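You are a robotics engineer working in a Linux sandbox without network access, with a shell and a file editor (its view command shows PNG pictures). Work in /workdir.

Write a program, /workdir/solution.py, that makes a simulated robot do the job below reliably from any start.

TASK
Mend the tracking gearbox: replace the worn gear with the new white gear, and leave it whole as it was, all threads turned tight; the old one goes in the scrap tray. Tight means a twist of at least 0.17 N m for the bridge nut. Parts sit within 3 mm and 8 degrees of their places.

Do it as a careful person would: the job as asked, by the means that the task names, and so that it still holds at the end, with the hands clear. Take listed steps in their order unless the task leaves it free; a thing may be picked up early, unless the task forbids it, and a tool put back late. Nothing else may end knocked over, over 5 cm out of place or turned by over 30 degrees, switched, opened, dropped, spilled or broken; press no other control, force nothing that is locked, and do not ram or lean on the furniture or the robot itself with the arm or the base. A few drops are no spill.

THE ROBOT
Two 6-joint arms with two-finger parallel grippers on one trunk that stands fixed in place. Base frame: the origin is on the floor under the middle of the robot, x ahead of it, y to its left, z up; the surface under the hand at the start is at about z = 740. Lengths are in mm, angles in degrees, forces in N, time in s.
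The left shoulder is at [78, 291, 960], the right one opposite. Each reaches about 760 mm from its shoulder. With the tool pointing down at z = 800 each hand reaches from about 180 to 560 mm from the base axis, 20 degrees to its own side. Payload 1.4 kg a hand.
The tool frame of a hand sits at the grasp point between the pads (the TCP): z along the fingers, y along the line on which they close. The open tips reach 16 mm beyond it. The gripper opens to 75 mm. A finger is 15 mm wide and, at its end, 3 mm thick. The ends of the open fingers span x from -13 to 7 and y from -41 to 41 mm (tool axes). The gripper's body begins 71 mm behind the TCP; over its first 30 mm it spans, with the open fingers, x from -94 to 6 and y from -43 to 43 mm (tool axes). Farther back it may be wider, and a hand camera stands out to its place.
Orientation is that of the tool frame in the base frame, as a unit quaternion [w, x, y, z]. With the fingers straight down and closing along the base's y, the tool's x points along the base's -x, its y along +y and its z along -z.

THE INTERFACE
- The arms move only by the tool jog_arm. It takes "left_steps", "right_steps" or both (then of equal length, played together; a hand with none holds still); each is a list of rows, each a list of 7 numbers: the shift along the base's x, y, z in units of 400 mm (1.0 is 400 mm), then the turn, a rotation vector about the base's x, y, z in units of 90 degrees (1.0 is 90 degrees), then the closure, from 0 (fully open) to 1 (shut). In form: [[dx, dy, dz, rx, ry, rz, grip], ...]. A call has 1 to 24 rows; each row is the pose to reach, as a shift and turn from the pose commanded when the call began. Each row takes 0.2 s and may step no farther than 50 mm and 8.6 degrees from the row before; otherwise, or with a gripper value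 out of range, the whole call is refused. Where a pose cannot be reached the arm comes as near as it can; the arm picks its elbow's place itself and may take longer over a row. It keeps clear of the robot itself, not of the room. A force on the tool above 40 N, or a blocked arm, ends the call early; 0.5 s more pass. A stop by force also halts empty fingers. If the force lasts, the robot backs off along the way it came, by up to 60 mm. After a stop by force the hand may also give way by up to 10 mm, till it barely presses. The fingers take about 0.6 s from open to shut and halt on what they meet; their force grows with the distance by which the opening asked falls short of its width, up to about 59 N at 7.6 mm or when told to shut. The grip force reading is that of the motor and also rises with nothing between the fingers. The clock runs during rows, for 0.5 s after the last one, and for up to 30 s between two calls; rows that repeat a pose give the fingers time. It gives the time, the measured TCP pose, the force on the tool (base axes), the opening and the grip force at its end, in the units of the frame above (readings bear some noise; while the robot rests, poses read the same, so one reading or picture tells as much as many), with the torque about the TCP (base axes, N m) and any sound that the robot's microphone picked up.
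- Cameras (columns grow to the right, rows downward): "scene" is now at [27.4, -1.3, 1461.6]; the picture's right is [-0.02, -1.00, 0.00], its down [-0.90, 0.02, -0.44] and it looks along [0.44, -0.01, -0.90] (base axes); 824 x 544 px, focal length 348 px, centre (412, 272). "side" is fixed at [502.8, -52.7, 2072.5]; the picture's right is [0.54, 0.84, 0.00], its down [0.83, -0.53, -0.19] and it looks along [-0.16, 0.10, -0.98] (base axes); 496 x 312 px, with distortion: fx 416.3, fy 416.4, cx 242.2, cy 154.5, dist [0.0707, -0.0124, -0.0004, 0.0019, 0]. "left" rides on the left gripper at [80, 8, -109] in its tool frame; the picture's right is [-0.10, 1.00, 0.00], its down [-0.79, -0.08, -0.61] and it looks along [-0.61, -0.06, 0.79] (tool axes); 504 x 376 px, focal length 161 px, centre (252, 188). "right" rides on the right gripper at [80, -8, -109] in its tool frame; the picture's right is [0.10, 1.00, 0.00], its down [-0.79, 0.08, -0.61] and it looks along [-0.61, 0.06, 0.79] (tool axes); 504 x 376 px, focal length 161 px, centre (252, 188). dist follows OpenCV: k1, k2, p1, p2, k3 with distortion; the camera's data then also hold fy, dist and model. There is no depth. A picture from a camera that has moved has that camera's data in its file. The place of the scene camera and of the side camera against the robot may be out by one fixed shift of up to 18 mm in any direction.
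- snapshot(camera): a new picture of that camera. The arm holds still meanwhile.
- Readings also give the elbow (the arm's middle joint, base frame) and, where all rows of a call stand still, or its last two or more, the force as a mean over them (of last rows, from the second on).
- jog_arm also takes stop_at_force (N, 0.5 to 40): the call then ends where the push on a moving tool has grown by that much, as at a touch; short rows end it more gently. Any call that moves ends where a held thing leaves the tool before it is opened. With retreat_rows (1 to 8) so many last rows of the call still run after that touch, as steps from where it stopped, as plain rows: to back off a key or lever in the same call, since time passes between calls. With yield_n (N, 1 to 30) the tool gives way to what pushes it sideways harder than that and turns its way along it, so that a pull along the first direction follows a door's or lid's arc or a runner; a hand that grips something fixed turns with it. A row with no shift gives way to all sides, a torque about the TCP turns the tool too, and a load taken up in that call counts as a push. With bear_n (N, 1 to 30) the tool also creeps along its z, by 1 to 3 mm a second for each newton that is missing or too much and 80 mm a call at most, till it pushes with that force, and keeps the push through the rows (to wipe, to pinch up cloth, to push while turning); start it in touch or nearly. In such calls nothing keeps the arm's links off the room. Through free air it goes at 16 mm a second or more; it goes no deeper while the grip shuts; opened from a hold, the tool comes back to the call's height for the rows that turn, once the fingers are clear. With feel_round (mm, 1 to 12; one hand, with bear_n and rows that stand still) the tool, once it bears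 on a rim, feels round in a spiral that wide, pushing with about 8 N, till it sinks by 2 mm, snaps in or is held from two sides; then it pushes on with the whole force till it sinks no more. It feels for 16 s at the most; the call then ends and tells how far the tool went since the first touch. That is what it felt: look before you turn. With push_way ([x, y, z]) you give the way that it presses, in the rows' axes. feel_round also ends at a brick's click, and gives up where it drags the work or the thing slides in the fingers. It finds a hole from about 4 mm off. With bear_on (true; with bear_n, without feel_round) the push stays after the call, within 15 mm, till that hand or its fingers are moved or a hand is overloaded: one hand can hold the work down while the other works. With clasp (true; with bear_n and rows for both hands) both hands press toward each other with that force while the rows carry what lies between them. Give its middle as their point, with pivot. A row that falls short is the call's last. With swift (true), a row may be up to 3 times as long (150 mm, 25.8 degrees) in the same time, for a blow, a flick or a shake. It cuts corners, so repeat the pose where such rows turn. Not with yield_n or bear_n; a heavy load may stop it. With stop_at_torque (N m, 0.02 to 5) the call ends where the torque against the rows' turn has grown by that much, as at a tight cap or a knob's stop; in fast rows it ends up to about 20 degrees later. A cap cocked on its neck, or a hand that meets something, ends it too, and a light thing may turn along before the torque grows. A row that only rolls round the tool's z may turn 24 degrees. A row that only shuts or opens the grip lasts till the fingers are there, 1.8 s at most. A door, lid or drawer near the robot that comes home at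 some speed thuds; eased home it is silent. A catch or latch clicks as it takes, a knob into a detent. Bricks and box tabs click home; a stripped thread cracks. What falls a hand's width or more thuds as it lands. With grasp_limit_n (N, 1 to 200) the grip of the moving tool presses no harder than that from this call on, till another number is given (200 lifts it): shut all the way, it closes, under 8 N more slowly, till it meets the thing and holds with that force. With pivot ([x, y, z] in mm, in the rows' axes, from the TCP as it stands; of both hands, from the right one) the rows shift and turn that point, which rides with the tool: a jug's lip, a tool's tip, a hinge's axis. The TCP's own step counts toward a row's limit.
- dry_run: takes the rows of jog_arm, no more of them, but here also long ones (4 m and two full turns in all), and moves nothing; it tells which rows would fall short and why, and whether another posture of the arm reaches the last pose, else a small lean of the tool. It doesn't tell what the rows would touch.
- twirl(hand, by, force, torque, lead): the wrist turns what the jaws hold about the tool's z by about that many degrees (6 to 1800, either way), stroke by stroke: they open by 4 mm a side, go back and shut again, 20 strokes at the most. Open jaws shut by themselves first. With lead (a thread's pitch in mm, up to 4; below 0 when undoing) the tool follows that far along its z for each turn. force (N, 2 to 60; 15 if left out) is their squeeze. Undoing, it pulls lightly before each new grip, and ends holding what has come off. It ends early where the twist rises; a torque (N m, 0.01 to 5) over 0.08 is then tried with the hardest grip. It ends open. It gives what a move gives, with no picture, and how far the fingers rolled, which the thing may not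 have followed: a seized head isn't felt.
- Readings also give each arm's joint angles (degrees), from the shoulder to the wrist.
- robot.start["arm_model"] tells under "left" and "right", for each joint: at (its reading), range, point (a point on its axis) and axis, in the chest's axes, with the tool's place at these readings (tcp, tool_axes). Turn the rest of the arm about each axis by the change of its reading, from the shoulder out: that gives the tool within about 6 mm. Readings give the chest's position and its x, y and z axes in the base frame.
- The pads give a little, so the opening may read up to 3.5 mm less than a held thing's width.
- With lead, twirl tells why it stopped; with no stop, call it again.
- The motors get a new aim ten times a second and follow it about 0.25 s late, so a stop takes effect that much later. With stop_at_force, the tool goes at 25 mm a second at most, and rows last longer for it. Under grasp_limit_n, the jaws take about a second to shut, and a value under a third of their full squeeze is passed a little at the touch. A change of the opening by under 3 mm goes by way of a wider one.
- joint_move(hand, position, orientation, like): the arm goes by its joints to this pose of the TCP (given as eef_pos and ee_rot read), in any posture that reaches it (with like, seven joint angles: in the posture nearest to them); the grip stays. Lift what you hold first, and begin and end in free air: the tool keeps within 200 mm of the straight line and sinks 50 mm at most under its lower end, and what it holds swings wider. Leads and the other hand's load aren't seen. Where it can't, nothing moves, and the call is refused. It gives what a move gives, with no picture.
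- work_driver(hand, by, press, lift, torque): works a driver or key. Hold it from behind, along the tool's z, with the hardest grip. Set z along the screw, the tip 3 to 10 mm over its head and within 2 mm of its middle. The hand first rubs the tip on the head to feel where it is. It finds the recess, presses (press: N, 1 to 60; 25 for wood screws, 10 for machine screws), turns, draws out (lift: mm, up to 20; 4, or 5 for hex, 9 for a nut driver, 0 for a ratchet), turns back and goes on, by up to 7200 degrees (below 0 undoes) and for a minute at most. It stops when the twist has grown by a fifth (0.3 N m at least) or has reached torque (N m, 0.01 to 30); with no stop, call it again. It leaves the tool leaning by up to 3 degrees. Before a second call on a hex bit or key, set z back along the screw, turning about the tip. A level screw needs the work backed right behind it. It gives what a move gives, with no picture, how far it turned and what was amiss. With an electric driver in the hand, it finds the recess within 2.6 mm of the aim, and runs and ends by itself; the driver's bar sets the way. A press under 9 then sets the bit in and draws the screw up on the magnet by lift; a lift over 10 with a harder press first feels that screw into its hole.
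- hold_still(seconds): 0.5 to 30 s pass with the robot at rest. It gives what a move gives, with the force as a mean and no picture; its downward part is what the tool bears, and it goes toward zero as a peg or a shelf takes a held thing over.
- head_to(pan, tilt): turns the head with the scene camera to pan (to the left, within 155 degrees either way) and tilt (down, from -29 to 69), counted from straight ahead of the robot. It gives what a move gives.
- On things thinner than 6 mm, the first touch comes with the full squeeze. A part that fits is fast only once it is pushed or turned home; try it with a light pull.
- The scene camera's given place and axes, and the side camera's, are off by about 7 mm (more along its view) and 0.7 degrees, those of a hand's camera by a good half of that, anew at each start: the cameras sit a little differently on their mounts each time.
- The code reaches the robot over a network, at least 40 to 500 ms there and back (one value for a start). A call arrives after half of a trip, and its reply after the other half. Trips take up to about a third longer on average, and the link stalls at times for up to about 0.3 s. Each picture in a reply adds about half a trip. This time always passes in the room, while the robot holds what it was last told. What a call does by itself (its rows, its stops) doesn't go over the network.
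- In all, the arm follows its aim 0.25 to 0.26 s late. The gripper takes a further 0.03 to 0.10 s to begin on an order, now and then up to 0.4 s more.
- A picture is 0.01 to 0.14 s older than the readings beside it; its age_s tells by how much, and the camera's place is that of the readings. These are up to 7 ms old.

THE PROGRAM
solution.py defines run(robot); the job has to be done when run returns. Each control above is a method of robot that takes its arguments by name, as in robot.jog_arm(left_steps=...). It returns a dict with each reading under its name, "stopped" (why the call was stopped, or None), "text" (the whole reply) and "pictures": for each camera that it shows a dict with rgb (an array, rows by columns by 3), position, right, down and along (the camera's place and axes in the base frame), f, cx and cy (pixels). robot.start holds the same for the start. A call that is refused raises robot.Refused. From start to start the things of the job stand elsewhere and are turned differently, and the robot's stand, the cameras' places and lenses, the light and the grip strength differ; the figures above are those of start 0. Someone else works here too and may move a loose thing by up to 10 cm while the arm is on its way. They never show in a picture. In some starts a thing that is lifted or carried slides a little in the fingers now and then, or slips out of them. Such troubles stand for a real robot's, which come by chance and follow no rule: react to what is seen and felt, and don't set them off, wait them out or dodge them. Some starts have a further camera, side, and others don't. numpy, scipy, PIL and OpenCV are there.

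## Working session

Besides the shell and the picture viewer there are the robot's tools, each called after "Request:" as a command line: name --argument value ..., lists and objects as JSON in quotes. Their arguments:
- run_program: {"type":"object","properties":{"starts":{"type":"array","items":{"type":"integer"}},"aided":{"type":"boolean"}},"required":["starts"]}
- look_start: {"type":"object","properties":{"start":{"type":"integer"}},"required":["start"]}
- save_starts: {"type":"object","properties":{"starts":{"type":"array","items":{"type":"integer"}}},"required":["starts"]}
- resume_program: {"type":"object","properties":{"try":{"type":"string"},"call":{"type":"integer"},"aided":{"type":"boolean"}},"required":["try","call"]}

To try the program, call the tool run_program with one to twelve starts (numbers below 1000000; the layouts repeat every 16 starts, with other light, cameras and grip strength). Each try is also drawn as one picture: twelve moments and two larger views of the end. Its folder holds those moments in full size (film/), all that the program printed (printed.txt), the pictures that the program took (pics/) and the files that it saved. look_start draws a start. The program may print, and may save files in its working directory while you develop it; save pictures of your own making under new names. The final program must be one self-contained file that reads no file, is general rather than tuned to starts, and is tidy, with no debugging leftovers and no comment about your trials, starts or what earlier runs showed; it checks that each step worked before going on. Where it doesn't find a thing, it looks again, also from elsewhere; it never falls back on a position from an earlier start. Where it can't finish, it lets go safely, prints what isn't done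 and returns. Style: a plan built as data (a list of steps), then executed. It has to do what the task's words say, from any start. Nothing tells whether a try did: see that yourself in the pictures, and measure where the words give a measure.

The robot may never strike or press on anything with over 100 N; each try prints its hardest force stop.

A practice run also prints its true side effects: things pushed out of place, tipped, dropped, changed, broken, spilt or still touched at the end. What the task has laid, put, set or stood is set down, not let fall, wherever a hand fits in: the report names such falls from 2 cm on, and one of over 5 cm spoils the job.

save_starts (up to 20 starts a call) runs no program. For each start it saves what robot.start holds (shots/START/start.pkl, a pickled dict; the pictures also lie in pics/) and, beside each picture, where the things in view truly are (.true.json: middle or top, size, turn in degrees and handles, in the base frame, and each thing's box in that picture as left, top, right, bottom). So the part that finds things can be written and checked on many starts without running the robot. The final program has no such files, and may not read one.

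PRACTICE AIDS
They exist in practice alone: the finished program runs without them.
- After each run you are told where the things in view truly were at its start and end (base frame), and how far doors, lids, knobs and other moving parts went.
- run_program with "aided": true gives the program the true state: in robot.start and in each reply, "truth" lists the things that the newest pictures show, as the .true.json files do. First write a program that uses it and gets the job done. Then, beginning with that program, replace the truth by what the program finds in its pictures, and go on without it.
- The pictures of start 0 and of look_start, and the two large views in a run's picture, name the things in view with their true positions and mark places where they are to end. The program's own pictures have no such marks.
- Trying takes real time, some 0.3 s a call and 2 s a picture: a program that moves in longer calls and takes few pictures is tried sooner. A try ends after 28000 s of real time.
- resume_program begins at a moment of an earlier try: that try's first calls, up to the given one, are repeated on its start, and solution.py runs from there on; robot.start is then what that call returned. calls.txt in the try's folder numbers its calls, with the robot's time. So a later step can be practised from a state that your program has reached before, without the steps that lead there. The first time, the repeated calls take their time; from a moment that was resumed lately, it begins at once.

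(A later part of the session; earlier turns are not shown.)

```bash
cd /workdir/dev; cat src/d_hand.py src/f_grips.py
```

```text
# ---------------------------------------------------------------- arms

class Chain:
    """The kinematics of one arm, as its motors read them."""
    JOINTS = [0, 1, 3, 4, 5, 6]

    def __init__(self, start, side):
        model, chest = start["arm_model"][side], np.array(start["chest position"])
        self.zero = np.radians(model["at"])[self.JOINTS]
        self.low, self.high = np.radians(model["range"])[self.JOINTS].T
        self.points = np.array(model["point"])[self.JOINTS] + chest
        self.axes = np.array(model["axis"])[self.JOINTS]
        self.axes /= np.linalg.norm(self.axes, axis=1)[:, None]
        self.tool = pose(turn(turn_of(np.array(model["tool_axes"]).T)), np.array(model["tcp"]) + chest)

    def forward(self, joints):
        """The tool's pose, its Jacobian and a point on each joint's axis."""
        frame, points, axes = np.eye(4), [], []
        for point, axis, angle in zip(self.points, self.axes, joints - self.zero):
            points.append(frame[:3, :3] @ point + frame[:3, 3])
            axes.append(frame[:3, :3] @ axis)
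            rotation = turn(axis * angle)
            frame = frame @ pose(rotation, point - rotation @ point)
        frame, points, axes = frame @ self.tool, np.array(points), np.array(axes)
        return frame, np.vstack([np.cross(axes, frame[:3, 3] - points).T, axes.T]), points

    def backward(self, target, joints=None):
        """Joint angles that reach the target, or None; without a start, those with the elbow up."""
        if joints is None:
            wrist = apply(target, WRIST) - self.points[0]
            bearing = np.arctan2(wrist[1], wrist[0])
            roll = (heading(target) - bearing + np.pi) % (2 * np.pi) - np.pi
            joints = np.array([bearing * self.axes[0, 2], 0.6, 1.4, 0.9, np.pi / 2, -roll * self.axes[0, 2]])
        weights = np.repeat([1.0, 200.0], 3)
        for _ in range(25):
            frame, jacobian, _ = self.forward(joints)
            miss = weights * np.r_[target[:3, 3] - frame[:3, 3],
                                   cv2.Rodrigues(target[:3, :3] @ frame[:3, :3].T)[0].ravel()]
            if np.linalg.norm(miss) < 0.02:
                return joints
            jacobian = jacobian * weights[:, None]
            step = np.linalg.solve(jacobian.T @ jacobian + 4 * np.eye(6), jacobian.T @ miss)
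            joints = np.clip(joints + step / max(1, np.abs(step).max() / 0.4), self.low, self.high)
        return None

    def room(self, joints):
        """How far the joints are from their ends, and the elbow from stretching, in degrees."""
        return np.degrees(min((joints - self.low).min(), (self.high - joints).min(), joints[2] - np.radians(25)))


class Truing:
    """Learns from pictures how far the tool truly lies from where the motors read it.

    A Kalman filter over the weights of a linear model: a motion of the gearbox,
    joint offsets, sag, play, fixed shifts and turns of the tool, and a last term
    that holds only near the present pose.
    """
    WORLD = np.sqrt(spread(18, 0.6))
    LINKS = ((1.3, 1, 2), (1.0, 2, 3), (0.45, 3, 4), (1.1, 5, 6))  # kg, midway between two points

    def __init__(self, chain):
        self.chain = chain
        self.centre = np.zeros(3)
        self.weights = np.zeros(self.terms(chain.zero, np.zeros(6))[1].shape[1])
        self.doubt = np.eye(len(self.weights))

    def terms(self, joints, play):
        frame, jacobian, points = self.chain.forward(joints)
        ends = np.vstack([points, frame[:3, 3]])
        load = np.zeros(6)
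        for mass, first, second in self.LINKS:
            lever = (ends[first] + ends[second]) / 2 - points
            load[:first + 1] -= 0.00981 * mass * np.sum(jacobian[3:].T * np.cross(lever, UP), 1)[:first + 1]
        per_degree = np.radians(jacobian)
        return frame, np.hstack([
            carry(frame[:3, 3] - self.centre) @ self.WORLD,
            per_degree * 1.2,
            per_degree * load * (0, 0.05, 0.1, 0.5, 1.0, 0),
            per_degree * play * (0.15, 0.04, 0.04, 0.08, 0.1, 0.1),
            per_degree * np.sin(joints) * 0.4,
            per_degree * np.cos(joints) * 0.4,
            np.eye(6)[:, 3:] * np.radians(2.5),
            np.kron(np.eye(2), frame[:3, :3]) @ np.sqrt(spread(1, 1)),
            np.sqrt(spread(0.4, 0.15))])

    def pose(self, joints, play):
        frame, terms = self.terms(joints, play)
        return moved(frame, terms @ self.weights)

    def covariance(self, joints, play):
        terms = self.terms(joints, play)[1]
        return terms @ self.doubt @ terms.T

    def wander(self, angle):
        """Forgets the local term as the joints move on."""
        keep = np.ones(len(self.weights))
        keep[-6:] = np.exp(-angle / np.radians(8))
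        self.weights *= keep
        self.doubt = self.doubt * np.outer(keep, keep) + np.diag(1 - keep ** 2)

    def unsettle(self, mm, degrees):
        """Allows for the gearbox having slid and turned on the board."""
        self.doubt[:6, :6] += spread((mm, mm, 0), (0, 0, degrees)) / np.diag(self.WORLD) ** 2

    def learn(self, joints, play, seen, noise):
        frame, terms = self.terms(joints, play)
        gain = self.doubt @ terms.T @ np.linalg.inv(terms @ self.doubt @ terms.T + noise)
        self.weights += gain @ (difference(seen, frame) - terms @ self.weights)
        self.doubt -= gain @ terms @ self.doubt


class Hand:
    """One arm with its gripper and camera. Its poses are true ones, in the gearbox's world."""
    FRICTION = np.radians([0.17, 0.55, 0.45, 0.25, 0.28, 0.26])  # how far each joint trails its command
    OPEN = 75.0

    def __init__(self, robot, side):
        self.robot, self.side = robot, side
        self.sign = 1 if side == "left" else -1
        self.chain = Chain(robot.start, side)
        self.truing = Truing(self.chain)
        axes = np.array([[-0.0976 * self.sign, -0.7875, -0.6087], [0.9952, -0.0770 * self.sign, -0.0598 * self.sign],
                         [0, -0.6117, 0.7911]])
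        self.mount = pose(turn(turn_of(axes)), (80, 8 * self.sign, -109.3))
        self.play = np.zeros(6)
        self.closure = 0.0
        self.landings = 0
        self.joints = self.chain.zero
        self.note(robot.start)
        self.command = self.chain.forward(self.joints)[0]

    def note(self, reply):
        """Takes in the readings; the position, being read more finely, refines the joint angles."""
        self.reply = reply
        joints = np.radians(reply[self.side + "_joint angles"])[Chain.JOINTS]
        frame, jacobian, _ = self.chain.forward(joints)
        reach = jacobian[:3]
        miss = np.array(reply[self.side + "_eef_pos"]) - frame[:3, 3]
        joints = joints + reach.T @ np.linalg.solve(reach @ reach.T + 1e4 * np.eye(3), miss)
        self.truing.wander(np.abs(joints - self.joints).max())
        self.joints = joints
        self.gap = reply[self.side + "_finger_gap"]
        self.torque = reply[self.side + "_moment"][2]

    @property
    def tool(self):
        return self.truing.pose(self.joints, self.play)

    @property
    def camera(self):
        return self.tool @ self.mount

    def joints_for(self, target, start):
        """The readings at which the tool, coming from the start, truly has the target's pose; or None."""
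        joints, error = start, difference(self.tool, self.chain.forward(self.joints)[0])
        origin = self.joints if start is None else start
        for _ in range(2):
            joints = self.chain.backward(moved(target, -error), joints)
            if joints is None:
                return None
            play = np.where(np.abs(joints - origin) > np.radians(0.2), np.sign(joints - origin), self.play)
            error = self.truing.terms(joints, play)[1] @ self.truing.weights
        return self.chain.backward(moved(target, -error), joints)

    def goal_for(self, target, start):
        joints = self.joints_for(target, start)
        if joints is None:
            raise Trouble(f"the {self.side} hand cannot reach that far")
        return joints

    def settle(self):
        """Waits until the arm has come to rest."""
        for _ in range(8):
            before = np.array(self.reply[self.side + "_eef_pos"])
            self.note(self.robot.hold_still(seconds=0.5))
            if np.linalg.norm(self.reply[self.side + "_eef_pos"] - before) < 0.35:
                return

    def row(self, frame, closure):
        return [*(difference(frame, self.command) / np.repeat([400, np.pi / 2], 3)), closure]

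    def send(self, rows, **options):
        """Plays rows of (commanded pose, closure); tells whether all of them ran."""
        longest = np.array([45, np.radians(8.4)]) * (3 if options.get("swift") else 1)
        steps, last = [], self.command
        for frame, closure in rows:
            way = difference(frame, last)
            count = int(np.max(np.linalg.norm(way.reshape(2, 3), axis=1) / longest)) + 1
            steps += [(moved(last, way * k / count), closure) for k in range(1, count + 1)]
            last = frame
        for k in range(0, len(steps), 24):
            batch = steps[k:k + 24]
            reply = self.robot.jog_arm(**{self.side + "_steps": [self.row(*step) for step in batch]}, **options)
            self.note(reply)
            self.command, self.closure = batch[-1]
            if reply["stopped"] or "out of reach" in reply["text"]:
                self.command, self.landings = self.chain.forward(self.joints)[0], 0
                return False
        return True

    def follow(self, path, touching=False, **options):
        """Takes the joints along a path, leading each by its friction. A number in it sets the fingers' gap.

        Unless the hand is touching something, where it lands corrects what is known of its command.
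        """
        anchor, lead, frame, closure, rows = self.joints, np.zeros(6), self.command, self.closure, []
        for item in path:
            if np.isscalar(item):
                closure = 1 - item / self.OPEN
            else:
                goal, moving = item, np.abs(item - anchor) > np.radians(0.06)
                lead, anchor = np.where(moving, np.sign(item - anchor), lead), np.where(moving, item, anchor)
                frame = self.chain.forward(np.clip(item + lead * self.FRICTION,
                                                   self.chain.low + 0.01, self.chain.high - 0.01))[0]
            rows.append((frame, closure))
        self.play = np.where(lead != 0, lead, self.play)
        done = self.send(rows, **options)
        if done and not touching and lead.any():
            self.settle()
            self.landings += 1
            miss = difference(self.chain.forward(self.joints)[0], self.chain.forward(goal)[0])
            miss[2] = min(miss[2], 5)  # more may be something under the hand
            self.command = moved(self.command, miss * max(1 / (self.landings + 0.2), 0.25))
        return done

    def line(self, target, step=30.0, start=None):
        """A joint path on which the tool goes straight to the target, step mm a row."""
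        joints = self.joints if start is None else start
        here = self.chain.forward(joints)[0]
        way = difference(self.chain.forward(self.goal_for(target, joints))[0], here)
        count = int(max(np.linalg.norm(way[:3]) / step, np.linalg.norm(way[3:]) / np.radians(7))) + 1
        path = []
        for k in range(1, count + 1):
            joints = self.chain.backward(moved(here, way * k / count), joints)
            if joints is None:
                raise Trouble(f"the {self.side} hand cannot go straight there")
            path.append(joints)
        return path

    def sweep(self, start, goal):
        """A path that is straight in the joints, and so within reach, but raised where it would sag below its ends."""
        count = 1
        while True:
            path = [start + (goal - start) * k / count for k in range(count + 1)]
            frames = [self.chain.forward(joints)[0] for joints in path]
            steps = np.array([difference(b, a) for a, b in zip(frames, frames[1:])])
            over = max(np.linalg.norm(steps[:, :3], axis=1).max() / 36,
                       np.linalg.norm(steps[:, 3:], axis=1).max() / np.radians(7.4))
            if over <= 1:
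                break
            count = int(count * over) + 1
        for k, frame in enumerate(frames):
            sag = min(frames[0][2, 3], frames[-1][2, 3]) - frame[2, 3]
            raised = self.chain.backward(shift(z=sag) @ frame, path[k]) if sag > 1 else None
            path[k] = path[k] if raised is None else raised
        return path[1:]

    def glide(self, target, step=30.0, **options):
        return self.follow(self.line(target, step), **options)

    def rise(self, height, step=10.0):
        """Goes straight up to the height, or as nearly so as the arm can."""
        up = shift(z=height - self.tool[2, 3])
        if up[2, 3] > 4:
            try:
                self.glide(up @ self.tool, step)
            except Trouble:
                self.send([(up @ self.command, self.closure)])

    def travel(self, target, height):
        """Goes up to the height, over and down to the target."""
        above = shift(z=max(0, height - target[2, 3])) @ target
        goal = self.goal_for(above, None)
        self.rise(height)
        path = self.sweep(self.joints, goal)
        if above[2, 3] > target[2, 3]:
            path += self.line(target, 20, goal)
        if not self.follow(path):
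            raise Trouble(f"the {self.side} hand did not get there ({self.reply['stopped'] or 'out of reach'})")

    def miss(self, target, lever):
        """How far the tool is from a pose, in mm; height counts little, yaw as at the end of a lever."""
        return np.linalg.norm(difference(target, self.tool) * (1, 1, 0.4, 0, 0, lever))

    def home_in(self, target, lever, tolerance):
        """Comes down onto a pose until it lands within the tolerance.

        Each joint comes from the same side every time, so that its friction acts alike.
        """
        for attempt in range(5):
            if self.miss(target, lever) < tolerance:
                return
            if attempt > 1 and self.tool[2, 3] > target[2, 3] + 6:
                raise Trouble(f"something is in the way of the {self.side} hand")
            goal = self.goal_for(target, self.joints)
            way = goal - self.goal_for(shift(z=8) @ target, goal)
            start = goal - np.where(way < np.radians(-0.03), -1, 1) * np.maximum(np.abs(way), np.radians(0.4))
            goal = self.goal_for(target, start)
            self.landings = 0
            self.follow([start + (goal - start) * share for share in (0, 0, 0, 0.3, 0.6, 0.85, 1)])
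            self.say("home", difference(self.tool, target))

    def path(self, targets):
        """A joint path through poses that lie close together."""
        path = [self.joints]
        for target in targets:
            path.append(self.goal_for(target, path[-1]))
        return path[1:]

    def room_at(self, target):
        """How freely the arm takes this pose, in degrees to its nearest limit."""
        joints = self.chain.backward(target)
        if joints is not None:
            error = self.truing.terms(joints, self.play)[1] @ self.truing.weights
            joints = self.chain.backward(moved(target, -error), joints)
        return -1 if joints is None else self.chain.room(joints)

    def meets_body(self, target):
        """Asks the robot whether the arm, coming down to this pose, would meet its own body."""
        read = moved(target, np.r_[-4, 0, -8, 0, 0, 0] - difference(self.tool, self.chain.forward(self.joints)[0]))
        rows = [self.row(frame, self.closure) for frame in (shift(z=140) @ read, read)]
        return "body" in self.robot.dry_run(**{self.side + "_steps": rows})["text"]

    def bearing(self, place):
        """The direction from the shoulder to a place, in degrees."""
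        return np.degrees(np.arctan2(*(place[:3, 3] - self.chain.points[0])[1::-1]))

    def reach(self, place):
        """The level distance from the shoulder to a place."""
        return np.linalg.norm((place[:3, 3] - self.chain.points[0])[:2])

    def picture(self):
        view = View(self.robot.snapshot(camera=self.side)["pictures"][self.side])
        view.hide(hand_hulls(self.gap), inverse(self.mount))
        return view


# ---------------------------------------------------------------- choosing grips and spots

SLACK = 14.0  # how much wider than a part the fingers open round it
LEANS = (10, 18, 2, 26, -6, 34, 42)
ALL_LEANS = range(-175, 181, 5)


class Grip(namedtuple("Grip", "hand lean side", defaults=[None])):
    """A way to hold a part.

    lean: of the tool against the part's axis, about the closing line; side: the
    tool's yaw against a long part's. Both are in degrees, as are all yaws.
    """

    @property
    def on_rim(self):
        return abs(self.lean) > 50

    def width(self, kind):
        return 2 * kind.solids[0].a - 1 if self.on_rim else kind.width

    def pose(self, place, kind, yaw):
        """The tool's pose for holding the part at a place; the yaw counts only for a round part."""
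        closing = -np.sign(self.side) * place[:3, 0] if self.side else pointing_down(yaw, 0)[:, 1]
        axis, across = place[:3, 2], np.cross(closing, place[:3, 2])
        across /= np.linalg.norm(across)
        rotation = np.c_[across, np.cross(axis, across), axis] @ pointing_down(0, self.lean)
        if not self.on_rim:
            tips = apply(place, (0, 0, kind.tips + 5 * abs(np.sin(np.radians(self.lean)))))
            return pose(rotation, tips - rotation @ (1 - abs(self.lean) / 12, 0, TIP))
        target = pose(rotation, middle_of(place, kind.solids) - rotation @ (-1, 0, 10))
        tips = apply(target, [(-8, 0, TIP), (7, 0, TIP)])[:, 2].min()
        return shift(z=max(0, lowest(place, kind.solids) + 1 - tips)) @ target

    def yaws(self, place):
        """The tool's yaws worth trying at a place, each with its cost."""
        if self.side:
            return [(0, 0)]
        if abs(place[2, 2]) < 0.7:
            return [(0, np.degrees(np.arctan2(place[1, 2], place[0, 2])) + half) for half in (0, 180)]
        return [(0.06 * abs(aside), self.hand.bearing(place) + aside) for aside in sorted(range(-96, 97, 16), key=abs)]


# How a nut is turned: the grip and the tool's yaws at the ends and the middle of a stroke.
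Swing = namedtuple("Swing", "grip low middle high")


class Planner(Seeker):
    """Chooses hands, grips and spots on the board by reach and by clearance."""

    def awkwardness(self, name, grip, place, yaw):
        """The cost of holding a part so; infinite where the arm or the room forbids it."""
        hand, target = grip.hand, grip.pose(place, KINDS[name], yaw)
        room = self.room_for(hand, target) if target[2, 2] < -0.55 else 0
        if room <= 6:
            return np.inf
        shape = hand_points(grip.width(KINDS[name]) + SLACK)
        points = apply(target, shape)
        gap = clearance(points, self.obstacles([name]) + [(self.board, BEHIND_BOARD)])
        over_board = clearance(points - 8 * np.outer(shape[:, 2] < -50, UP), [(self.board, [BOARD, TABLE])])
        near_body = points[:, 0].min() < BODY_FRONT
        if gap < 2 or over_board < -3.5 or near_body and hand.meets_body(target):
            return np.inf
        return max(0, 22 - room) + 3 * max(0, 7 - gap) + 4 * near_body + 0.02 * hand.reach(place)

    def rate(self, name, grip, place):
        """The least cost of a grip on a part at the place, and the tool's yaw that gives it."""
        best = (np.inf, 0.0)
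        for cost, yaw in grip.yaws(place):
            if cost + 0.02 * grip.hand.reach(place) < best[0]:
                best = min(best, (cost + self.awkwardness(name, grip, place, yaw), yaw))
        return best

    def yaw_for(self, name, grip, place):
        cost, yaw = self.rate(name, grip, place)
        if cost == np.inf:
            raise Trouble(f"the {grip.hand.side} hand cannot hold the {name} there")
        return yaw

    def choose_grips(self, name, places, count=1, leans=LEANS):
        """The best grips that serve at all of the part's places, each with its cost."""
        found = []
        for lean in leans:
            for hand in self.hands:
                for side in (None,) if KINDS[name].solids[0].round else (-90, 90):
                    grip = Grip(hand, lean, side)
                    cost = 0.5 * abs(lean - LEANS[0]) + 3 * (hand is not self.hand) + 8 * self.snags[grip]
                    limit = found[-1][0] if len(found) == count else np.inf
                    for place in places:
                        cost += self.rate(name, grip, place)[0] if cost < limit else 0
                    if cost < limit:
                        found = sorted(found + [(cost, grip)], key=lambda item: item[0])[:count]
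        return found

    def choose_swing(self, name):
        """The swing that turns a nut through the longest stroke."""
        options, place = [], self.seat(name, THREAD)
        for hand in self.hands:
            bearing = hand.bearing(place)
            for lean in (8, 16, 24, 32):
                grip = Grip(hand, lean)

                def fits(aside):
                    return hand.room_at(grip.pose(shift(z=10) @ place, KINDS[name], bearing + aside)) > 10
                left, right = (next((aside - 10 for aside in range(0, 101, 10) if not fits(way * aside)), 100)
                               for way in (1, -1))
                swing = Swing(grip, bearing - right, bearing + (left - right) / 2, bearing + left)
                if left + right >= 70 and self.awkwardness(name, grip, place, swing.middle) < np.inf:
                    options.append((2 * lean - left - right + 0.1 * hand.reach(place), swing))
        if not options:
            raise Trouble(f"no hand can turn the {name}")
        return min(options, key=lambda option: option[0])[1]

    def free_spots(self, name):
        """Places on the board where the part would lie clear of everything and of the spots kept for others."""
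        solids, others, spots = KINDS[name].solids, self.obstacles([name]), []
        others += [(spot, KINDS[other].solids) for other, spot in self.kept.items() if other != name]
        shape = np.vstack([footprint(solids, 14) * (1, 1, 0) + height * UP for height in (5, 26)])
        for yaw in (0,) if solids[0].round else (0, -90, 90):
            for x in np.arange(BOARD.x - BOARD.a + 25, 100, 12):
                for y in np.arange(-280, 281, 20):
                    spot = self.board @ pose(turn(np.radians(yaw) * UP), (x, y, 0))
                    points = apply(spot, shape)
                    if inside(BOARD, self.board, points).min() > 6 and clearance(points, others) > 16:
                        spots.append(spot)
        return spots

    def choose_move(self, name, source, held_by=None, goal=None):
        """A grip for the part at its source (unless it is held) and a free spot that this grip serves too.

        With a goal, some grip must lead on from the spot to there.
        """
        spots, best = self.free_spots(name), (np.inf, None, None)
        for cost, grip in [(0, held_by)] if held_by else self.choose_grips(name, [source], 6):
            detours = [0.03 * np.linalg.norm(difference(spot, source if goal is None else goal) * (1, 1, 0, 0, 0, 60))
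                       + 0.06 * abs(np.clip(reach, 280, 400) - reach) for spot in spots for reach in [grip.hand.reach(spot)]]
            for k in np.argsort(detours)[:40]:
                total = 2 * cost + detours[k]
                total += self.rate(name, grip, spots[k])[0] if total + 7 < best[0] else np.inf
                if total < best[0] and (goal is None or self.choose_grips(name, [spots[k], goal])):
                    best = (total, grip, spots[k])
        return best[1:] if best[1] else self.choose_turn(name, source, held_by, spots)

    def keep_spot(self, name):
        """Keeps a spot free for a part of the gearbox."""
        self.kept[name] = self.choose_move(name, self.seat(name))[1]

    def turning_frame(self, name, hand, spots):
        """A spot, turned to a yaw, at which the hand can lean far both ways; or None."""
        best = (np.inf, None)
        for spot in sorted(spots, key=lambda spot: abs(hand.reach(spot) - 310))[:120:2]:
            for yaw in hand.bearing(spot) + np.array([-80, 80, -70, 70, -90, 90]):
                cost = self.awkwardness(name, Grip(hand, -40), spot, yaw)
                cost += self.awkwardness(name, Grip(hand, 45), spot, yaw) if cost < best[0] else 0
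                if cost < best[0]:
                    best = (cost, pose(turn(np.radians(yaw) * UP), spot[:3, 3]))
            if best[0] < 25:
                break
        return best[1]

    def choose_turn(self, name, source, held_by, spots):
        """For a round part that no ordinary grip stands up: another grip, and a resting pose as near upright as can be."""
        solids = KINDS[name].solids
        grips = [held_by] if held_by else [grip for _, grip in self.choose_grips(name, [source], 40, ALL_LEANS)]
        frames = {hand: self.turning_frame(name, hand, spots) for hand in {grip.hand for grip in grips} if solids[0].round}
        for rest, off, sign, grip in product((0, 90, 180), (0, -5, 5, -10, 10, -15), (1, -1), grips):
            frame = frames.get(grip.hand)
            if frame is not None:
                place = frame @ pose(turn((0, sign * np.radians(rest + off), 0)))
                place[2, 3] += frame[2, 3] - lowest(place, solids)
                if self.awkwardness(name, grip, place, np.degrees(heading(frame))) < np.inf:
                    return grip, place
        if not held_by:
            self.forget(name)
        raise Trouble(f"the {name} cannot be moved to a free spot")
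```

```bash
cd /workdir/dev; cat src/z_dev.py; cat exp/full.py; cat exp/bind.py; ls /workdir; ls /workdir/*/ | head -5
```

```text
# ---------------------------------------------------------------- dev harness
import pickle, time, os, sys, copy
np.set_printoptions(precision=1, suppress=True, linewidth=170)
DEV = {"calls": 0, "log": [], "fits": [], "hunts": [], "t0": time.time()}
class Spy:
    def __init__(s, robot): s._r = robot; s.start = robot.start; s.Refused = robot.Refused
    def __getattr__(s, name):
        f = getattr(s._r, name)
        def call(**kw):
            fumble = name == "jog_arm" and DEV.get("fumble") and DEV["fumble"](kw)
            r = f(**kw); DEV["calls"] += 1; DEV["log"].append((DEV["calls"], name, kw, r))
            if fumble: r["stopped"] = "own drop"; print("FUMBLE", DEV["calls"], fumble)
            if name == "dry_run": return r
            if "time" in r: DEV["time"] = r["time"]
            for line in r["text"].split("\n"):
                if not line.startswith(("stops so far", "time:", "left_", "right_", "chest", "head pan", "taken", "left joints", "right joints")): print("   NOTE", DEV["calls"], line[:300])
            if name == "snapshot": DEV["pic"] = DEV["calls"]
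            DEV["truth"] = r.get("truth")
            return r
        return call
_fit = View.fit
def _spy_fit(s, guess, solids, others, centre, doubt, *a, **k):
    f = _fit(s, guess, solids, others, centre, doubt, *a, **k)
    if sys._getframe(2).f_code.co_name != "hunt" and sys._getframe(3).f_code.co_name != "hunt": DEV["fits"].append(dict(pic=DEV.get("pic"), guess=guess, solids=[tuple(x) for x in solids], others=[(T, [tuple(x) for x in S]) for T, S in others], frame=f.frame, centre=centre, doubt=doubt, matched=f.matched, share=f.share, free=np.packbits(s.free > .5)))
    return f
View.fit = _spy_fit
def mark(job, label):
    st = {k: v for k, v in job.__dict__.items() if k not in ("robot", "hands", "hand")}
    st["hand"] = job.hand.side if job.hand else None
    st["snags"] = Counter()
    if st.get("grip"): st["grip"] = (st["grip"].hand.side,) + tuple(st["grip"][1:])
    hs = [dict({k: v for k, v in h.__dict__.items() if k not in ("robot", "chain", "truing")}, _chain=h.chain.__dict__, _truing={k: v for k, v in h.truing.__dict__.items() if k != "chain"}) for h in job.hands]
    pickle.dump((st, hs, DEV["calls"], DEV.get("chassis")), open("state_%d.pkl" % DEV["calls"], "wb"))
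    print("MARK %s: call %d, sim %.0f s, real %.0f s" % (label, DEV["calls"], DEV.get("time", 0), time.time() - DEV["t0"]))
def restore(robot, path):
    st, hs, DEV["calls"], DEV["chassis"] = pickle.load(open(path, "rb"))
    job = Job.__new__(Job); job.hints = {}; job.kept = {}; job.__dict__.update(st); job.robot = robot; job.hands = []
    for d in hs:
        h = Hand.__new__(Hand); h.chain = Chain.__new__(Chain); h.chain.__dict__.update(d.pop("_chain")); h.truing = Truing.__new__(Truing); h.truing.__dict__.update(d.pop("_truing")); h.truing.chain = h.chain
        h.__dict__.update(d); h.robot = robot; job.hands.append(h)
    job.hand = {h.side: h for h in job.hands}.get(st["hand"])
    if st.get("grip"): job.grip = Grip({h.side: h for h in job.hands}[st["grip"][0]], *st["grip"][1:])
    return job
def tell(*names):
    for t in DEV.get("truth") or []:
        if t["name"] in names and "centre" in t: print("   truth", t["name"], t["centre"], t.get("yaw"), t.get("tilt"))
def state(h, label=""):
    r = h.reply; s = h.side
    print("  %-12s t=%.0f tool %s F %s M %s gap %.1f grip %.1f lag %s" % (label, r["time"], h.tool[:3,3], r[s+"_force"], r[s+"_moment"], h.gap, r[s+"_gripper_force"], deg(difference(h.chain.forward(h.joints)[0], h.command))))
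TRUE_NAMES = {"left nut": "bridge nut", "right nut": "bridge nut", "plate": "bridge plate", "tray": "scrap tray"}
HALF = {"left nut": 7.4, "right nut": 7.4, "plate": 3, "tray": 12.3}
def truth_of(job, name, place=None):
    T = [t for t in DEV.get("truth") or [] if "centre" in t]
    for t in T:
        if t["name"] == "gearbox chassis" and DEV.get("chassis") is None: DEV["chassis"] = np.array(t["centre"]) - (0, 0, 45)
        if t["name"] == "gearbox chassis": DEV["now"] = t
    if name is None:
        t = DEV.get("now")
        return "| chassis moved %s yaw %d tilt %d" % (np.array(t["centre"]) - (0, 0, 45) - DEV["chassis"], t["yaw"] + 90, t["tilt"]) if t else ""
    place = job.place(name) if place is None else place
    if DEV.get("chassis") is None: return ""
    if place is None: return "| unknown; true %s" % [(np.array(t["centre"]) - DEV["chassis"], t["tilt"]) for t in T if t["name"] == TRUE_NAMES.get(name, name)]
    origin = np.array(DEV["now"]["centre"]) - (0, 0, 45) if DEV.get("now") else DEV["chassis"]
    mine = apply(inverse(job.gearbox) @ place, (0, 0, HALF.get(name, 9)))
    T = [t for t in T if t["name"] == TRUE_NAMES.get(name, name)]
    if not T: return "| mine %s" % np.round(mine, 1)
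    t = min(T, key=lambda t: np.linalg.norm(np.array(t["centre"]) - origin - mine))
    c = np.array(t["centre"]) - origin
    return "| true %s yaw %d tilt %d err %s mytilt %.1f" % (c.astype(int), t["yaw"], t["tilt"], np.round(mine - c, 1), np.degrees(tilt(place)))
def _say(job, label, name, *words):
    if label == "MARK": return mark(job, "%d %s" % words)
    if label == "TROUBLE": print("TROUBLE", DEV["calls"], repr(words[0])); DEV.setdefault("troubles", []).append((DEV["calls"], str(words[0]))); return mark(job, "trouble")
    if label == "hunt":
        view, centre, span, options = words; score, place = max(options, key=lambda o: o[0])
        DEV["hunts"].append(dict(pic=DEV["pic"], name=name, centre=centre, span=span, free=np.packbits(view.free > .5), camera=job.hand.camera, truth=DEV.get("truth"), chassis=DEV.get("chassis"), options=options,
                                 state={k: copy.deepcopy(getattr(job, k)) for k in ("board", "gearbox", "seated", "lying")}))
        if place is None or score < 1: return print("  %d hunt %s span %d nothing; best %s" % (DEV["calls"], name, span, sorted(round(o[0], 2) for o in options[1:])[-1:]), truth_of(job, name))
        rivals = [o[0] for o in options[1:] if apart(o[1], place, KINDS[name].solids) > 10]
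        return print("  %d hunt %s span %d score %.2f rival %.2f" % (DEV["calls"], name, span, score, max(rivals + [0])), truth_of(job, name, place))
    h = job.hand or job.hands[0]; r = h.reply
    words = [deg(w) if isinstance(w, np.ndarray) and w.shape == (6,) else round(float(w), 2) if isinstance(w, float) else w for w in words]
    print("  %d %s %s" % (DEV["calls"], label, name or ""), *words, "%s gap %.1f Fz %.0f Mz %.2f" % (h.side[0].upper(), h.gap, r[h.side + "_force"][2], r[h.side + "_moment"][2]), truth_of(job, name))
Bench.say = _say
Hand.say = lambda h, label, d: print('  %d %s' % (DEV['calls'], label), deg(d))
def dump():
    for n, name, kw, r in DEV["log"]:
        r.pop("text", None) if not r.get("stopped") else None
    pickle.dump(dict(log=DEV["log"], fits=DEV["fits"], hunts=DEV["hunts"]), open("log.pkl", "wb"))
def deg(v): return np.r_[v[:3], np.degrees(v[3:])]
def start_number(): return int(os.getcwd().split("start")[-1])
import traceback, sys
_run = run
def run(robot):
    out = sys.stdout; sys.stdout = open("trace.txt", "w", buffering=1)
    try: _run(Spy(robot))
    except Exception: traceback.print_exc(file=sys.stdout)
    finally:
        dump(); sys.stdout = out
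        print(open("trace.txt").read().strip().split("\n")[-1][:200], DEV.get("time"), DEV.get("troubles"))
import traceback
def main(robot):
    job = Job(robot); n = start_number(); name = "right nut"; kind = KINDS[name]
    job.carry_out(Job.survey)
    swing = job.get_round(name); hand = job.hand
    print("SWING", hand.side, swing.grip.lean, swing.low, swing.middle, swing.high)
    job.swing_to(name, swing.high)
    while job.seated[name] < 0.25:
        job.swing_to(name, swing.low); job.stroke(name, swing.high)
    for up in (0, 3, -2, 5, 0, 3):
        while job.seated[name] < 0.55:
            job.swing_to(name, swing.low); job.stroke(name, swing.high)
        place = shift(z=up) @ job.seat(name, 0.4)
        yaw, last = min(swing.high, swing.middle + 70) - 8, max(swing.low, swing.middle - 70)
        def at(yaw):
            hand.follow(hand.path([job.grip.pose(place, kind, yaw)]) * 6, touching=True)
            corner = apply(inverse(job.seat(name)) @ hand.tool, [(6, s * hand.gap / 2, 14) for s in (-1, 1)])[:, 2].min()
            return "%d:%.2f/%.1f" % (yaw - swing.middle, hand.torque, corner)
        job.swing_to(name, yaw + 8); out = [at(yaw + 4), at(yaw), "|"]; hand.follow([0.0]); job.unsettle(); y0 = job.yaw_on(name)
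        for step in [4] * 6 + [10] * 11:
            yaw -= step
            if yaw < last: break
            out.append(at(yaw))
            if hand.torque > 0.6 or hand.gap < 20: break
        job.seated[name] -= (y0 - job.yaw_on(name)) / 360
        print("PASS up", up, " ".join(out), "count %.2f" % job.seated[name], truth_of(job, name)[:40])
    job.withdraw()
def run(robot):
    out = sys.stdout; sys.stdout = open("trace.txt", "w", buffering=1)
    try: main(Spy(robot))
    except Exception: traceback.print_exc(file=sys.stdout)
    finally:
        dump(); sys.stdout = out
        print(open("trace.txt").read().strip().split("\n")[-1][:100])
dev
pics
runs
shots
solution.py
start0
/workdir/dev/:
ba.py
base0.py
build.sh
exp
```

```bash
cd /workdir/dev; cat src/e_bench.py
```

```text
# ---------------------------------------------------------------- knowing what is where

class Bench:
    """What is known of the things on the board."""

    def __init__(self, robot):
        self.robot = robot
        self.hands = [Hand(robot, side) for side in ("left", "right")]
        self.table = 740.0
        self.board = self.gearbox = None
        self.scene_error = None  # takes the scene camera's given pose to its true one
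        self.seated = {name: 0.0 for name in KINDS if name not in ("white gear", "tray")}  # height over the seat
        self.lying = {}          # poses of the loose things
        self.hints = {}          # places at which to seek a thing that is lost
        self.kept = {}           # spots kept free for parts that are still to be laid down
        self.hand = None         # the working hand, which alone is out over the board
        self.held = None         # name of the part in that hand
        self.hold = None         # its pose in the tool's frame
        self.taken = None        # the same as expected from gripping it
        self.grip = None         # the grip last tried
        self.snags = Counter()   # how often each grip has failed in the present step
        self.trued = set()       # the hands whose cameras have been measured

    def seat(self, name, height=0.0):
        return self.gearbox @ shift(*KINDS[name].seat) @ shift(z=height)

    def place(self, name):
        """Where a thing is; None if that is not known."""
        if name in self.seated:
            return self.seat(name, np.clip(self.seated[name], 0, KINDS[name].lands or None))
        return self.hand.tool @ self.hold if name == self.held else self.lying.get(name)

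    def forget(self, name):
        if self.place(name) is not None:
            self.hints[name] = [self.place(name)]
        self.seated.pop(name, None)
        self.lying.pop(name, None)
        if self.held == name:
            self.held = None

    def assembly(self, without=()):
        """The chassis with the parts that sit on it; the gears, having play, do not lend their edges."""
        solids = CHASSIS + RESTS
        for name in sorted(set(self.seated) - set(without)):
            part = offset_solids(KINDS[name].solids, (inverse(self.gearbox) @ self.place(name))[:3, 3])
            solids = solids + [s._replace(edges=None) if "gear" in name else s for s in part]
        return solids

    def loose(self, without=()):
        return [(place, KINDS[name].solids) for name, place in self.lying.items() if name not in without]

    def obstacles(self, without=()):
        return [(self.gearbox, self.assembly(without))] + self.loose(without)

    def in_tray(self, place):
        return "tray" in self.lying and np.abs((inverse(self.lying["tray"]) @ place)[:2, 3]).max() < 30

    def supports(self, name):
        """All that a thing could lie on."""
        return self.obstacles([name] if name != "tray" else KINDS) + [(self.board, [BOARD, TABLE])]

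    def gap_round(self, name, place):
        """How far a thing at this pose is from touching anything; below 0 where it would be inside something."""
        return clearance(apply(place, skin(KINDS[name].solids)), self.supports(name))

    def rested(self, name, place):
        """The pose close to this one in which a thing lies flat or on its side, on even ground; or None."""
        solids, axis = KINDS[name].solids, place[:3, 2]
        middle = middle_of(place, solids)
        rest = aligned(place, axis * ((0, 0, 1) if abs(axis[2]) > 0.7 else (1, 1, 0)), middle)
        drops = [drop_from(middle + (x, y, 10), self.supports(name)) for x in (-6, 6) for y in (-6, 6)]
        if max(drops) < min(drops) + 1:
            rest[2, 3] += middle[2] + 10 - min(drops) - lowest(rest, solids)
            if apart(rest, place, solids) < 12 and self.gap_round(name, shift(z=1.5) @ rest) > -1:
                return rest
        return None

    @property
    def safe_height(self):
        """The height at which the tool, with whatever hangs from it, passes over everything."""
        hanging = self.hand.tool[2, 3] - lowest(self.place(self.held), KINDS[self.held].solids) if self.held else 0
        return self.board[2, 3] + STUD_TOP + max(50, hanging + 22)

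    def room_for(self, hand, target):
        """How freely an arm takes a pose and the one at the safe height over it, in degrees to its nearest limit."""
        room = hand.room_at(target)
        return min(room, hand.room_at(shift(z=max(self.safe_height - target[2, 3], 0)) @ target) + 3) if room > 0 else room

    def unsettle(self, mm=0.6, degrees=0.25):
        """The gearbox stands loose, so each touch may have moved it a little."""
        for hand in self.hands:
            hand.truing.unsettle(mm, degrees)


class Watcher(Bench):
    """Keeps that knowledge true with the hand cameras."""

    def look(self, at_gearbox=False):
        """Takes a hand picture; trues the arm on the gearbox and checks the held part in it."""
        view = self.hand.picture()
        if self.held:
            self.check_hold(view)
        if not self.true_up(view, 0.42 if at_gearbox else 0.6) and at_gearbox:
            self.unsettle(4, 1.5)
            if not self.true_up(view, 0.5, wide=True):
                raise Trouble("the gearbox is not where it was")
        return view

    def true_up(self, view, least_share, wide=False):
        """Fits the gearbox to the view, which tells where the working hand truly is."""
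        hand = self.hand
        camera = hand.camera
        back = inverse(camera)
        others = [(back @ place, solids) for place, solids in self.loose()]
        if self.held:
            others.append((inverse(hand.mount) @ self.hold, KINDS[self.held].solids))
        guess, solids, centre = back @ self.gearbox, self.assembly(), inverse(hand.mount)[:3, 3]
        doubt = turned(4 * hand.truing.covariance(hand.joints, hand.play) + spread(1.5, 0.5), back[:3, :3])
        start = view.search(guess, solids) if wide else None
        fit = view.fit(guess, solids, others, centre, doubt, (8, 6, 4, 3, 2.5) if wide else (5, 3, 2.5), start)
        self.say("true", None, fit.matched, round(fit.share, 2), "wide" * wide, difference(self.gearbox @ inverse(fit.frame) @ inverse(hand.mount), hand.tool))
        if fit.matched < 60 or fit.share < least_share:
            return False
        seen = self.gearbox @ inverse(fit.frame) @ inverse(hand.mount)
        noise = np.linalg.inv(fit.information / 1.2 ** 2 + np.linalg.inv(spread(100, 30)))
        hand.truing.learn(hand.joints, hand.play, seen, turned(noise, camera[:3, :3]) + spread(0.1, 0.05))
        return True

    def fit_part(self, view, camera, name, guess, doubt, reaches=(5, 3, 2.5), least=12):
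        """Fits a part near a guessed pose, whose doubt is given in the world's axes.

        Gives its pose and the share of its edges that were found there, or 0 for fewer than least points.
        """
        back, solids = inverse(camera), KINDS[name].solids
        others = [(back @ place, body) for place, body in self.obstacles([name])]
        if self.held not in (None, name):
            others.append((back @ self.place(self.held), KINDS[self.held].solids))
        frame = back @ guess
        fit = view.fit(frame, solids, others, middle_of(frame, solids), turned(doubt, back[:3, :3]), reaches)
        return camera @ fit.frame, fit.share * (fit.matched >= least)

    def has_between_fingers(self, name):
        width = self.grip.width(KINDS[name])
        return abs(self.hand.gap - width) < 3 + 0.05 * width

    def check_grip(self, name):
        if not self.has_between_fingers(name):
            self.forget(name)
            raise Trouble(f"the {name} is not between the fingers")

    def check_hold(self, view):
        """Measures how the held part sits between the fingers, where it may also have slid."""
        hand = self.hand
        self.check_grip(self.held)
        guess = hand.tool @ self.taken
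        (place, share), (slid, slid_share) = (
            self.fit_part(view, hand.camera, self.held, guess, turned(doubt, hand.tool[:3, :3]), reaches, least)
            for doubt, reaches, least in ((spread((1.5, 0.25, 0.5), (0.3, 0.6, 0.4)), (5, 3, 2.5), 12),
                                          (spread((6, 0.25, 4), (0.3, 8, 0.4)), (10, 7, 5, 3, 2.5), 25)))
        self.say("hold", self.held, share, difference(inverse(hand.tool) @ place, self.taken), slid_share, difference(inverse(hand.tool) @ slid, self.taken))
        if slid_share > max(0.65, share + 0.25):
            self.hold = self.taken = inverse(hand.tool) @ slid
        elif share > 0.5:
            self.hold = inverse(hand.tool) @ place

    def fit_on_pin(self, view, name, expected):
        return self.fit_part(view, self.hand.camera, name, self.seat(name, expected), spread((0.4, 0.4, 4), 0.3))

    def height_on_pin(self, view, name, expected):
        """How high over its seat a hand picture shows a part; None if it does not show there."""
        place, share = self.fit_on_pin(view, name, expected)
        self.say("on pin", name, share, difference(place, self.seat(name)))
        return place[2, 3] - self.seat(name)[2, 3] if share > 0.55 else None

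    def fit_lying(self, view, camera, name, guess):
        """Fits a loose thing near a guess; the plate is tried both ways round."""
        rest = self.rested(name, guess)
        doubt = spread((6, 6, 3), (12, 12, 8)) if rest is None else spread((6, 6, 0.7), (0.4, 0.4, 8))
        place, share = self.fit_part(view, camera, name, guess if rest is None else rest, doubt, (7, 5, 3, 2.5))
        if name == "plate":
            other_way = self.fit_part(view, camera, name, place @ pose(turn(np.pi * UP)), doubt)
            if other_way[1] > share + 0.03:
                return other_way
        return place, share

    def confirm(self, view, camera, name, guess):
        """Takes a loose thing's pose from the view if the thing shows near the guess."""
        place, share = self.fit_lying(view, camera, name, guess)
        found = share > (0.52 if KINDS[name].solids[0].round else 0.8)
        if found:
            self.lying[name] = place
        self.say("confirm", name, found, share)
        return found

    def watch(self, name, view):
        """Checks in a hand picture that a loose thing lies where it did; gives by how many mm it is off."""
        before = self.lying[name]
        if not self.confirm(view, self.hand.camera, name, before):
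            self.forget(name)
            raise Trouble(f"the {name} is not where it was")
        return apart(self.lying[name], before, KINDS[name].solids)


class Seeker(Watcher):
    """Finds the things at the start, and again when they have been moved or have fallen."""
    LOOKOUTS = [(x, y) for y in (-190, 190, -60, 60) for x in (-70, 100)]
    HEIGHTS = np.array([8.0, 27.0, 45.0, 85.0])  # flat on the board, on edge, on the chassis, on top of the gearbox

    def sightings(self, view, camera, name, centre=None, span=400):
        """Level poses, at the centre's height, where a view has a thing's colour in about its shape."""
        centre = apply(self.board, (BOARD.x, 0, 0)) if centre is None else centre
        return colour_peaks(view, camera, KINDS[name].solids, centre, span, self.obstacles([name]), self.board)

    def rest(self, hand):
        """Brings a hand back beside the board."""
        height = hand.tool[2, 3] if self.board is None else self.safe_height
        hand.travel(pose(pointing_down(0, 10), (240, 305 * hand.sign, self.table + 240)), height)
        if self.hand is hand and not self.held:
            self.hand = None

    def scene(self):
        return View(self.robot.snapshot(camera="scene")["pictures"]["scene"])

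    def survey(self):
        """With both hands out of the way, finds the gearbox, the tray and the new gear."""
        for hand in self.hands:
            self.rest(hand)
        self.gearbox = np.eye(4)
        for head in (None, (0, 54), (15, 60), (-15, 60)):
            if head:
                self.robot.head_to(pan=head[0], tilt=head[1])
            view = self.scene()
            fit = find_gearbox(view, self.assembly(), self.table)
            if fit:
                break
        else:
            raise Trouble("the gearbox was not found")
        self.board = self.gearbox = level(view.given @ fit.frame)
        self.scene_error = self.gearbox @ inverse(view.given @ fit.frame)
        for hand in self.hands:
            hand.truing.centre = self.gearbox[:3, 3]
        camera = self.scene_error @ view.given
        for name in ("tray", "white gear"):
            self.hints[name] = self.sightings(view, camera, name)
            if not any(self.confirm(view, camera, name, guess) for guess in self.hints[name]):
                self.locate(name)

    def review(self):
        """The scene camera finds the gearbox anew and gives hints for the things that are lost."""
        view = self.scene()
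        camera = self.scene_error @ view.given
        guess, solids = inverse(camera) @ self.gearbox, self.assembly()
        doubt = turned(spread((40, 40, 0.5), (0.2, 0.2, 15)), guess[:3, :3])
        others = [(inverse(camera) @ place, body) for place, body in self.loose()]
        fit = max((view.fit(guess, solids, others, guess[:3, 3], doubt, (5, 4, 3, 2.5, 2), start)
                   for start in (guess, view.search(guess, solids, 60, range(-16, 17, 4), (1,)))),
                  key=lambda fit: fit.matched)
        self.say("review", None, fit.matched, round(fit.share, 2), difference(camera @ fit.frame, self.gearbox))
        if fit.share > 0.55:
            if np.linalg.norm(difference(camera @ fit.frame, self.gearbox) * (1, 1, 0, 0, 0, POSTS[0])) > 15:
                self.gearbox = level(camera @ fit.frame)
                self.unsettle(4, 1.5)
            else:
                camera = self.gearbox @ inverse(fit.frame)
        for name in KINDS:
            if self.place(name) is None:
                self.hints[name] = self.hints.get(name, [])[:1] + self.sightings(view, camera, name)

    def hover(self, target):
        """Takes the working hand to a pose, or as near to it as the arm goes freely and clear of everything."""
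        hand = self.hand
        for _ in range(40):
            outward = target[:2, 3] - hand.chain.points[0, :2]
            points = apply(target, hand_points(hand.OPEN))
            if clearance(points, self.obstacles()) < (45 if self.held else 15):
                target[2, 3] += 10
            elif points[:, 0].min() < BODY_FRONT or clearance(points, [(self.board, BEHIND_BOARD)]) < 15:
                target[0, 3] += 10 * np.sign(self.board[0, 3] - target[0, 3])
            elif self.room_for(hand, target) < 10:
                target[:2, 3] += 0.06 * outward * (330 / np.linalg.norm(outward) - 1)
            else:
                break
        if not self.held:
            hand.closure = 0.0
        hand.travel(target, self.safe_height)

    def call_up(self, hand):
        """Makes this the working hand; the first time, it learns its camera and its arm."""
        if self.hand not in (None, hand):
            self.rest(self.hand)
        self.hand = hand
        if hand.side in self.trued:
            return
        seen = 0
        for ahead, aside, yaw, lean in ((-10, 50, -10, 12), (-30, 40, -55, 25), (-20, 80, 25, 20)):
            self.hover(pose(pointing_down(yaw * hand.sign, lean), apply(self.gearbox, (ahead, aside * hand.sign, 150))))
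            view = hand.picture()
            if not seen:
                hand.mount = find_mount([view], [hand.gap], hand.mount)[0]
            seen += self.true_up(view, 0.55, wide=True)
        if seen < 2:
            raise Trouble(f"the {hand.side} hand's camera did not find the gearbox")
        self.trued.add(hand.side)

    def peer_at(self, point, distance, aside=0):
        """Takes a picture of a point with the handier hand, its fingers pointing there from that far off."""
        place = shift(*point)
        if not self.held:
            self.call_up(min(self.hands, key=lambda hand: abs(hand.reach(place) - 350) - 60 * (hand is self.hand)))
        hand = self.hand
        targets = [pose(pointing_down(hand.bearing(place), lean) @ turn(-np.radians(aside) * UP), point) @ shift(z=-distance)
                   for lean in range(10, 35, 4)]
        self.hover(next((target for target in targets if self.room_for(hand, target) > 10), targets[-1]))
        return self.look()

    def has_free_pin(self, name):
        return KINDS[name].seat not in [None] + [KINDS[other].seat for other in self.seated]

    def hunt(self, view, name, centre, span):
        """The likeliest pose of a thing in a hand picture, whichever way up it lies, after its score from 0 to 2."""
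        camera, solids, known = self.hand.camera, KINDS[name].solids, self.obstacles([name])
        heights, options = self.board[2, 3] + self.HEIGHTS, [(0.0, None)]
        if self.has_free_pin(name):
            place, share = self.fit_on_pin(view, name, KINDS[name].lands / 2)
            options.append((Patch(view, camera, solids, place, known).overlap(place) + share, place))
        for height in heights - self.HEIGHTS[0] if name == "plate" else centre[2:]:
            for guess in self.sightings(view, camera, name, np.r_[centre[:2], height], span):
                patch = Patch(view, camera, solids, guess, known)
                for start in patch.likeliest(heights) if solids[0].round else [guess]:
                    for near in (start, self.fit_part(view, camera, name, start, spread(12, 15), (8, 5, 3, 2.5))[0]):
                        place, share = self.fit_lying(view, camera, name, near)
                        if abs(self.gap_round(name, place)) < 6:
                            askew = self.rested(name, place) is None
                            options.append((patch.overlap(place) + share - 0.15 * askew, place))
        self.say("hunt", name, view, centre, span, options)
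        return max(options, key=lambda option: option[0])

    def enter(self, name, place):
        """Notes a thing's pose, as sitting on its pin where it does."""
        kind = KINDS[name]
        if self.has_free_pin(name):
            height = place[2, 3] - self.seat(name)[2, 3]
            if apart(place, self.seat(name, height), kind.solids) < 3.5 and place[2, 3] < self.board[2, 3] + kind.pin - 2:
                self.seated[name] = height if height > kind.lands + 2.5 else np.clip(height - 0.3, 0, kind.lands)
                return
        self.lying[name] = place

    def seek_at(self, name, point):
        """Looks for a thing from above a point of the board, then from close by until it is clear or two looks agree."""
        solids, leads = KINDS[name].solids, []
        for close, aside in ((False, 0), (True, 0), (True, 70), (True, -70)):
            score, place = self.hunt(self.peer_at(point, 45 if close else 150, aside), name, point, 70 if close else 400)
            if score > 1:
                agreeing = [earlier for earlier, lead in leads if apart(place, lead, solids) < 6]
                if close and (score > 1.55 or score + sum(agreeing) > 2.2):
                    return self.enter(name, place)
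                leads.append((score, place))
                point = np.r_[place[:2, 3], lowest(place, solids)]
            elif close and not leads:
                return

    def locate(self, name):
        """Where a thing is; if that is not known, it is sought at the likely places, then all over the board."""
        for place in self.hints.get(name, []) + [self.board @ shift(x, y) for x, y in self.LOOKOUTS]:
            if self.place(name) is None:
                self.seek_at(name, np.r_[place[:2, 3], self.board[2, 3]])
        if self.place(name) is None:
            raise Trouble(f"the {name} was not found")
        return self.place(name)
```

```bash
cd /workdir/dev; cat lib.py | head -60; cat lag.py | head -60; ls ../runs | tail -30
```

```text
import glob,os,pickle,json,sys,time
_d=os.path.dirname(os.path.abspath(__file__))
exec(compile(''.join(open(f).read() for f in sorted(glob.glob(_d+'/src/[a-y]_*.py'))),'src','exec'))
Bench.say=Hand.say=lambda *a: None
from mont import mont,scat
np.set_printoptions(precision=2,suppress=True,linewidth=180)
def start(s): return pickle.load(open(f'/workdir/shots/{s}/start.pkl','rb'))
def truth(s):
    T={}
    for f in glob.glob(f'/workdir/shots/{s}/pics/*.true.json'):
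        for t in json.load(open(f))['things']:
            if 'centre' in t: T[t['name']]=t
    return T
from lib import *
def lags(run,s,side,L=None):
    L=L or pickle.load(open(f'/workdir/runs/{run}/log.pkl','rb'))
    st=start(s); ch=Chain(st,side)
    q=np.radians(st[side+'_joint angles'])[Chain.JOINTS]; cmd=ch.forward(q)[0]; out=[]
    for n,name,kw,r in L['log']:
        if name!='jog_arm': continue
        q1=np.radians(r[side+'_joint angles'])[Chain.JOINTS]
        if side+'_steps' in kw:
            rows=np.array(kw[side+'_steps']); c0=cmd
            fr=[moved(c0,row[:6]*np.repeat([400,np.pi/2],3)) for row in rows]; cmd=fr[-1]
            qc=ch.backward(cmd,q1); qp=ch.backward(fr[-2] if len(fr)>1 else c0,q1)
            if qc is not None and qp is not None: out.append((n,np.degrees(qc-qp),np.degrees(qc-q1),np.degrees(q1)))
        q=q1
    return out
if __name__=='__main__':
  for s in (0,3,5):
    for side in ('left','right'):
        print(s,side)
        for n,d,l,q in lags(f'007_start{s}',s,side): print(n,'laststep',d,'lag',l)
014_start28
015_start0
015_start1
015_start10
015_start11
015_start2
015_start3
015_start4
015_start5
015_start6
015_start7
015_start8
015_start9
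016_start33
016_start34
016_start35
016_start36
016_start40
016_start41
016_start42
016_start43
016_start44
016_start45
016_start48
016_start53
017_start19
017_start35
017_start36
017_start43
017_start48
```

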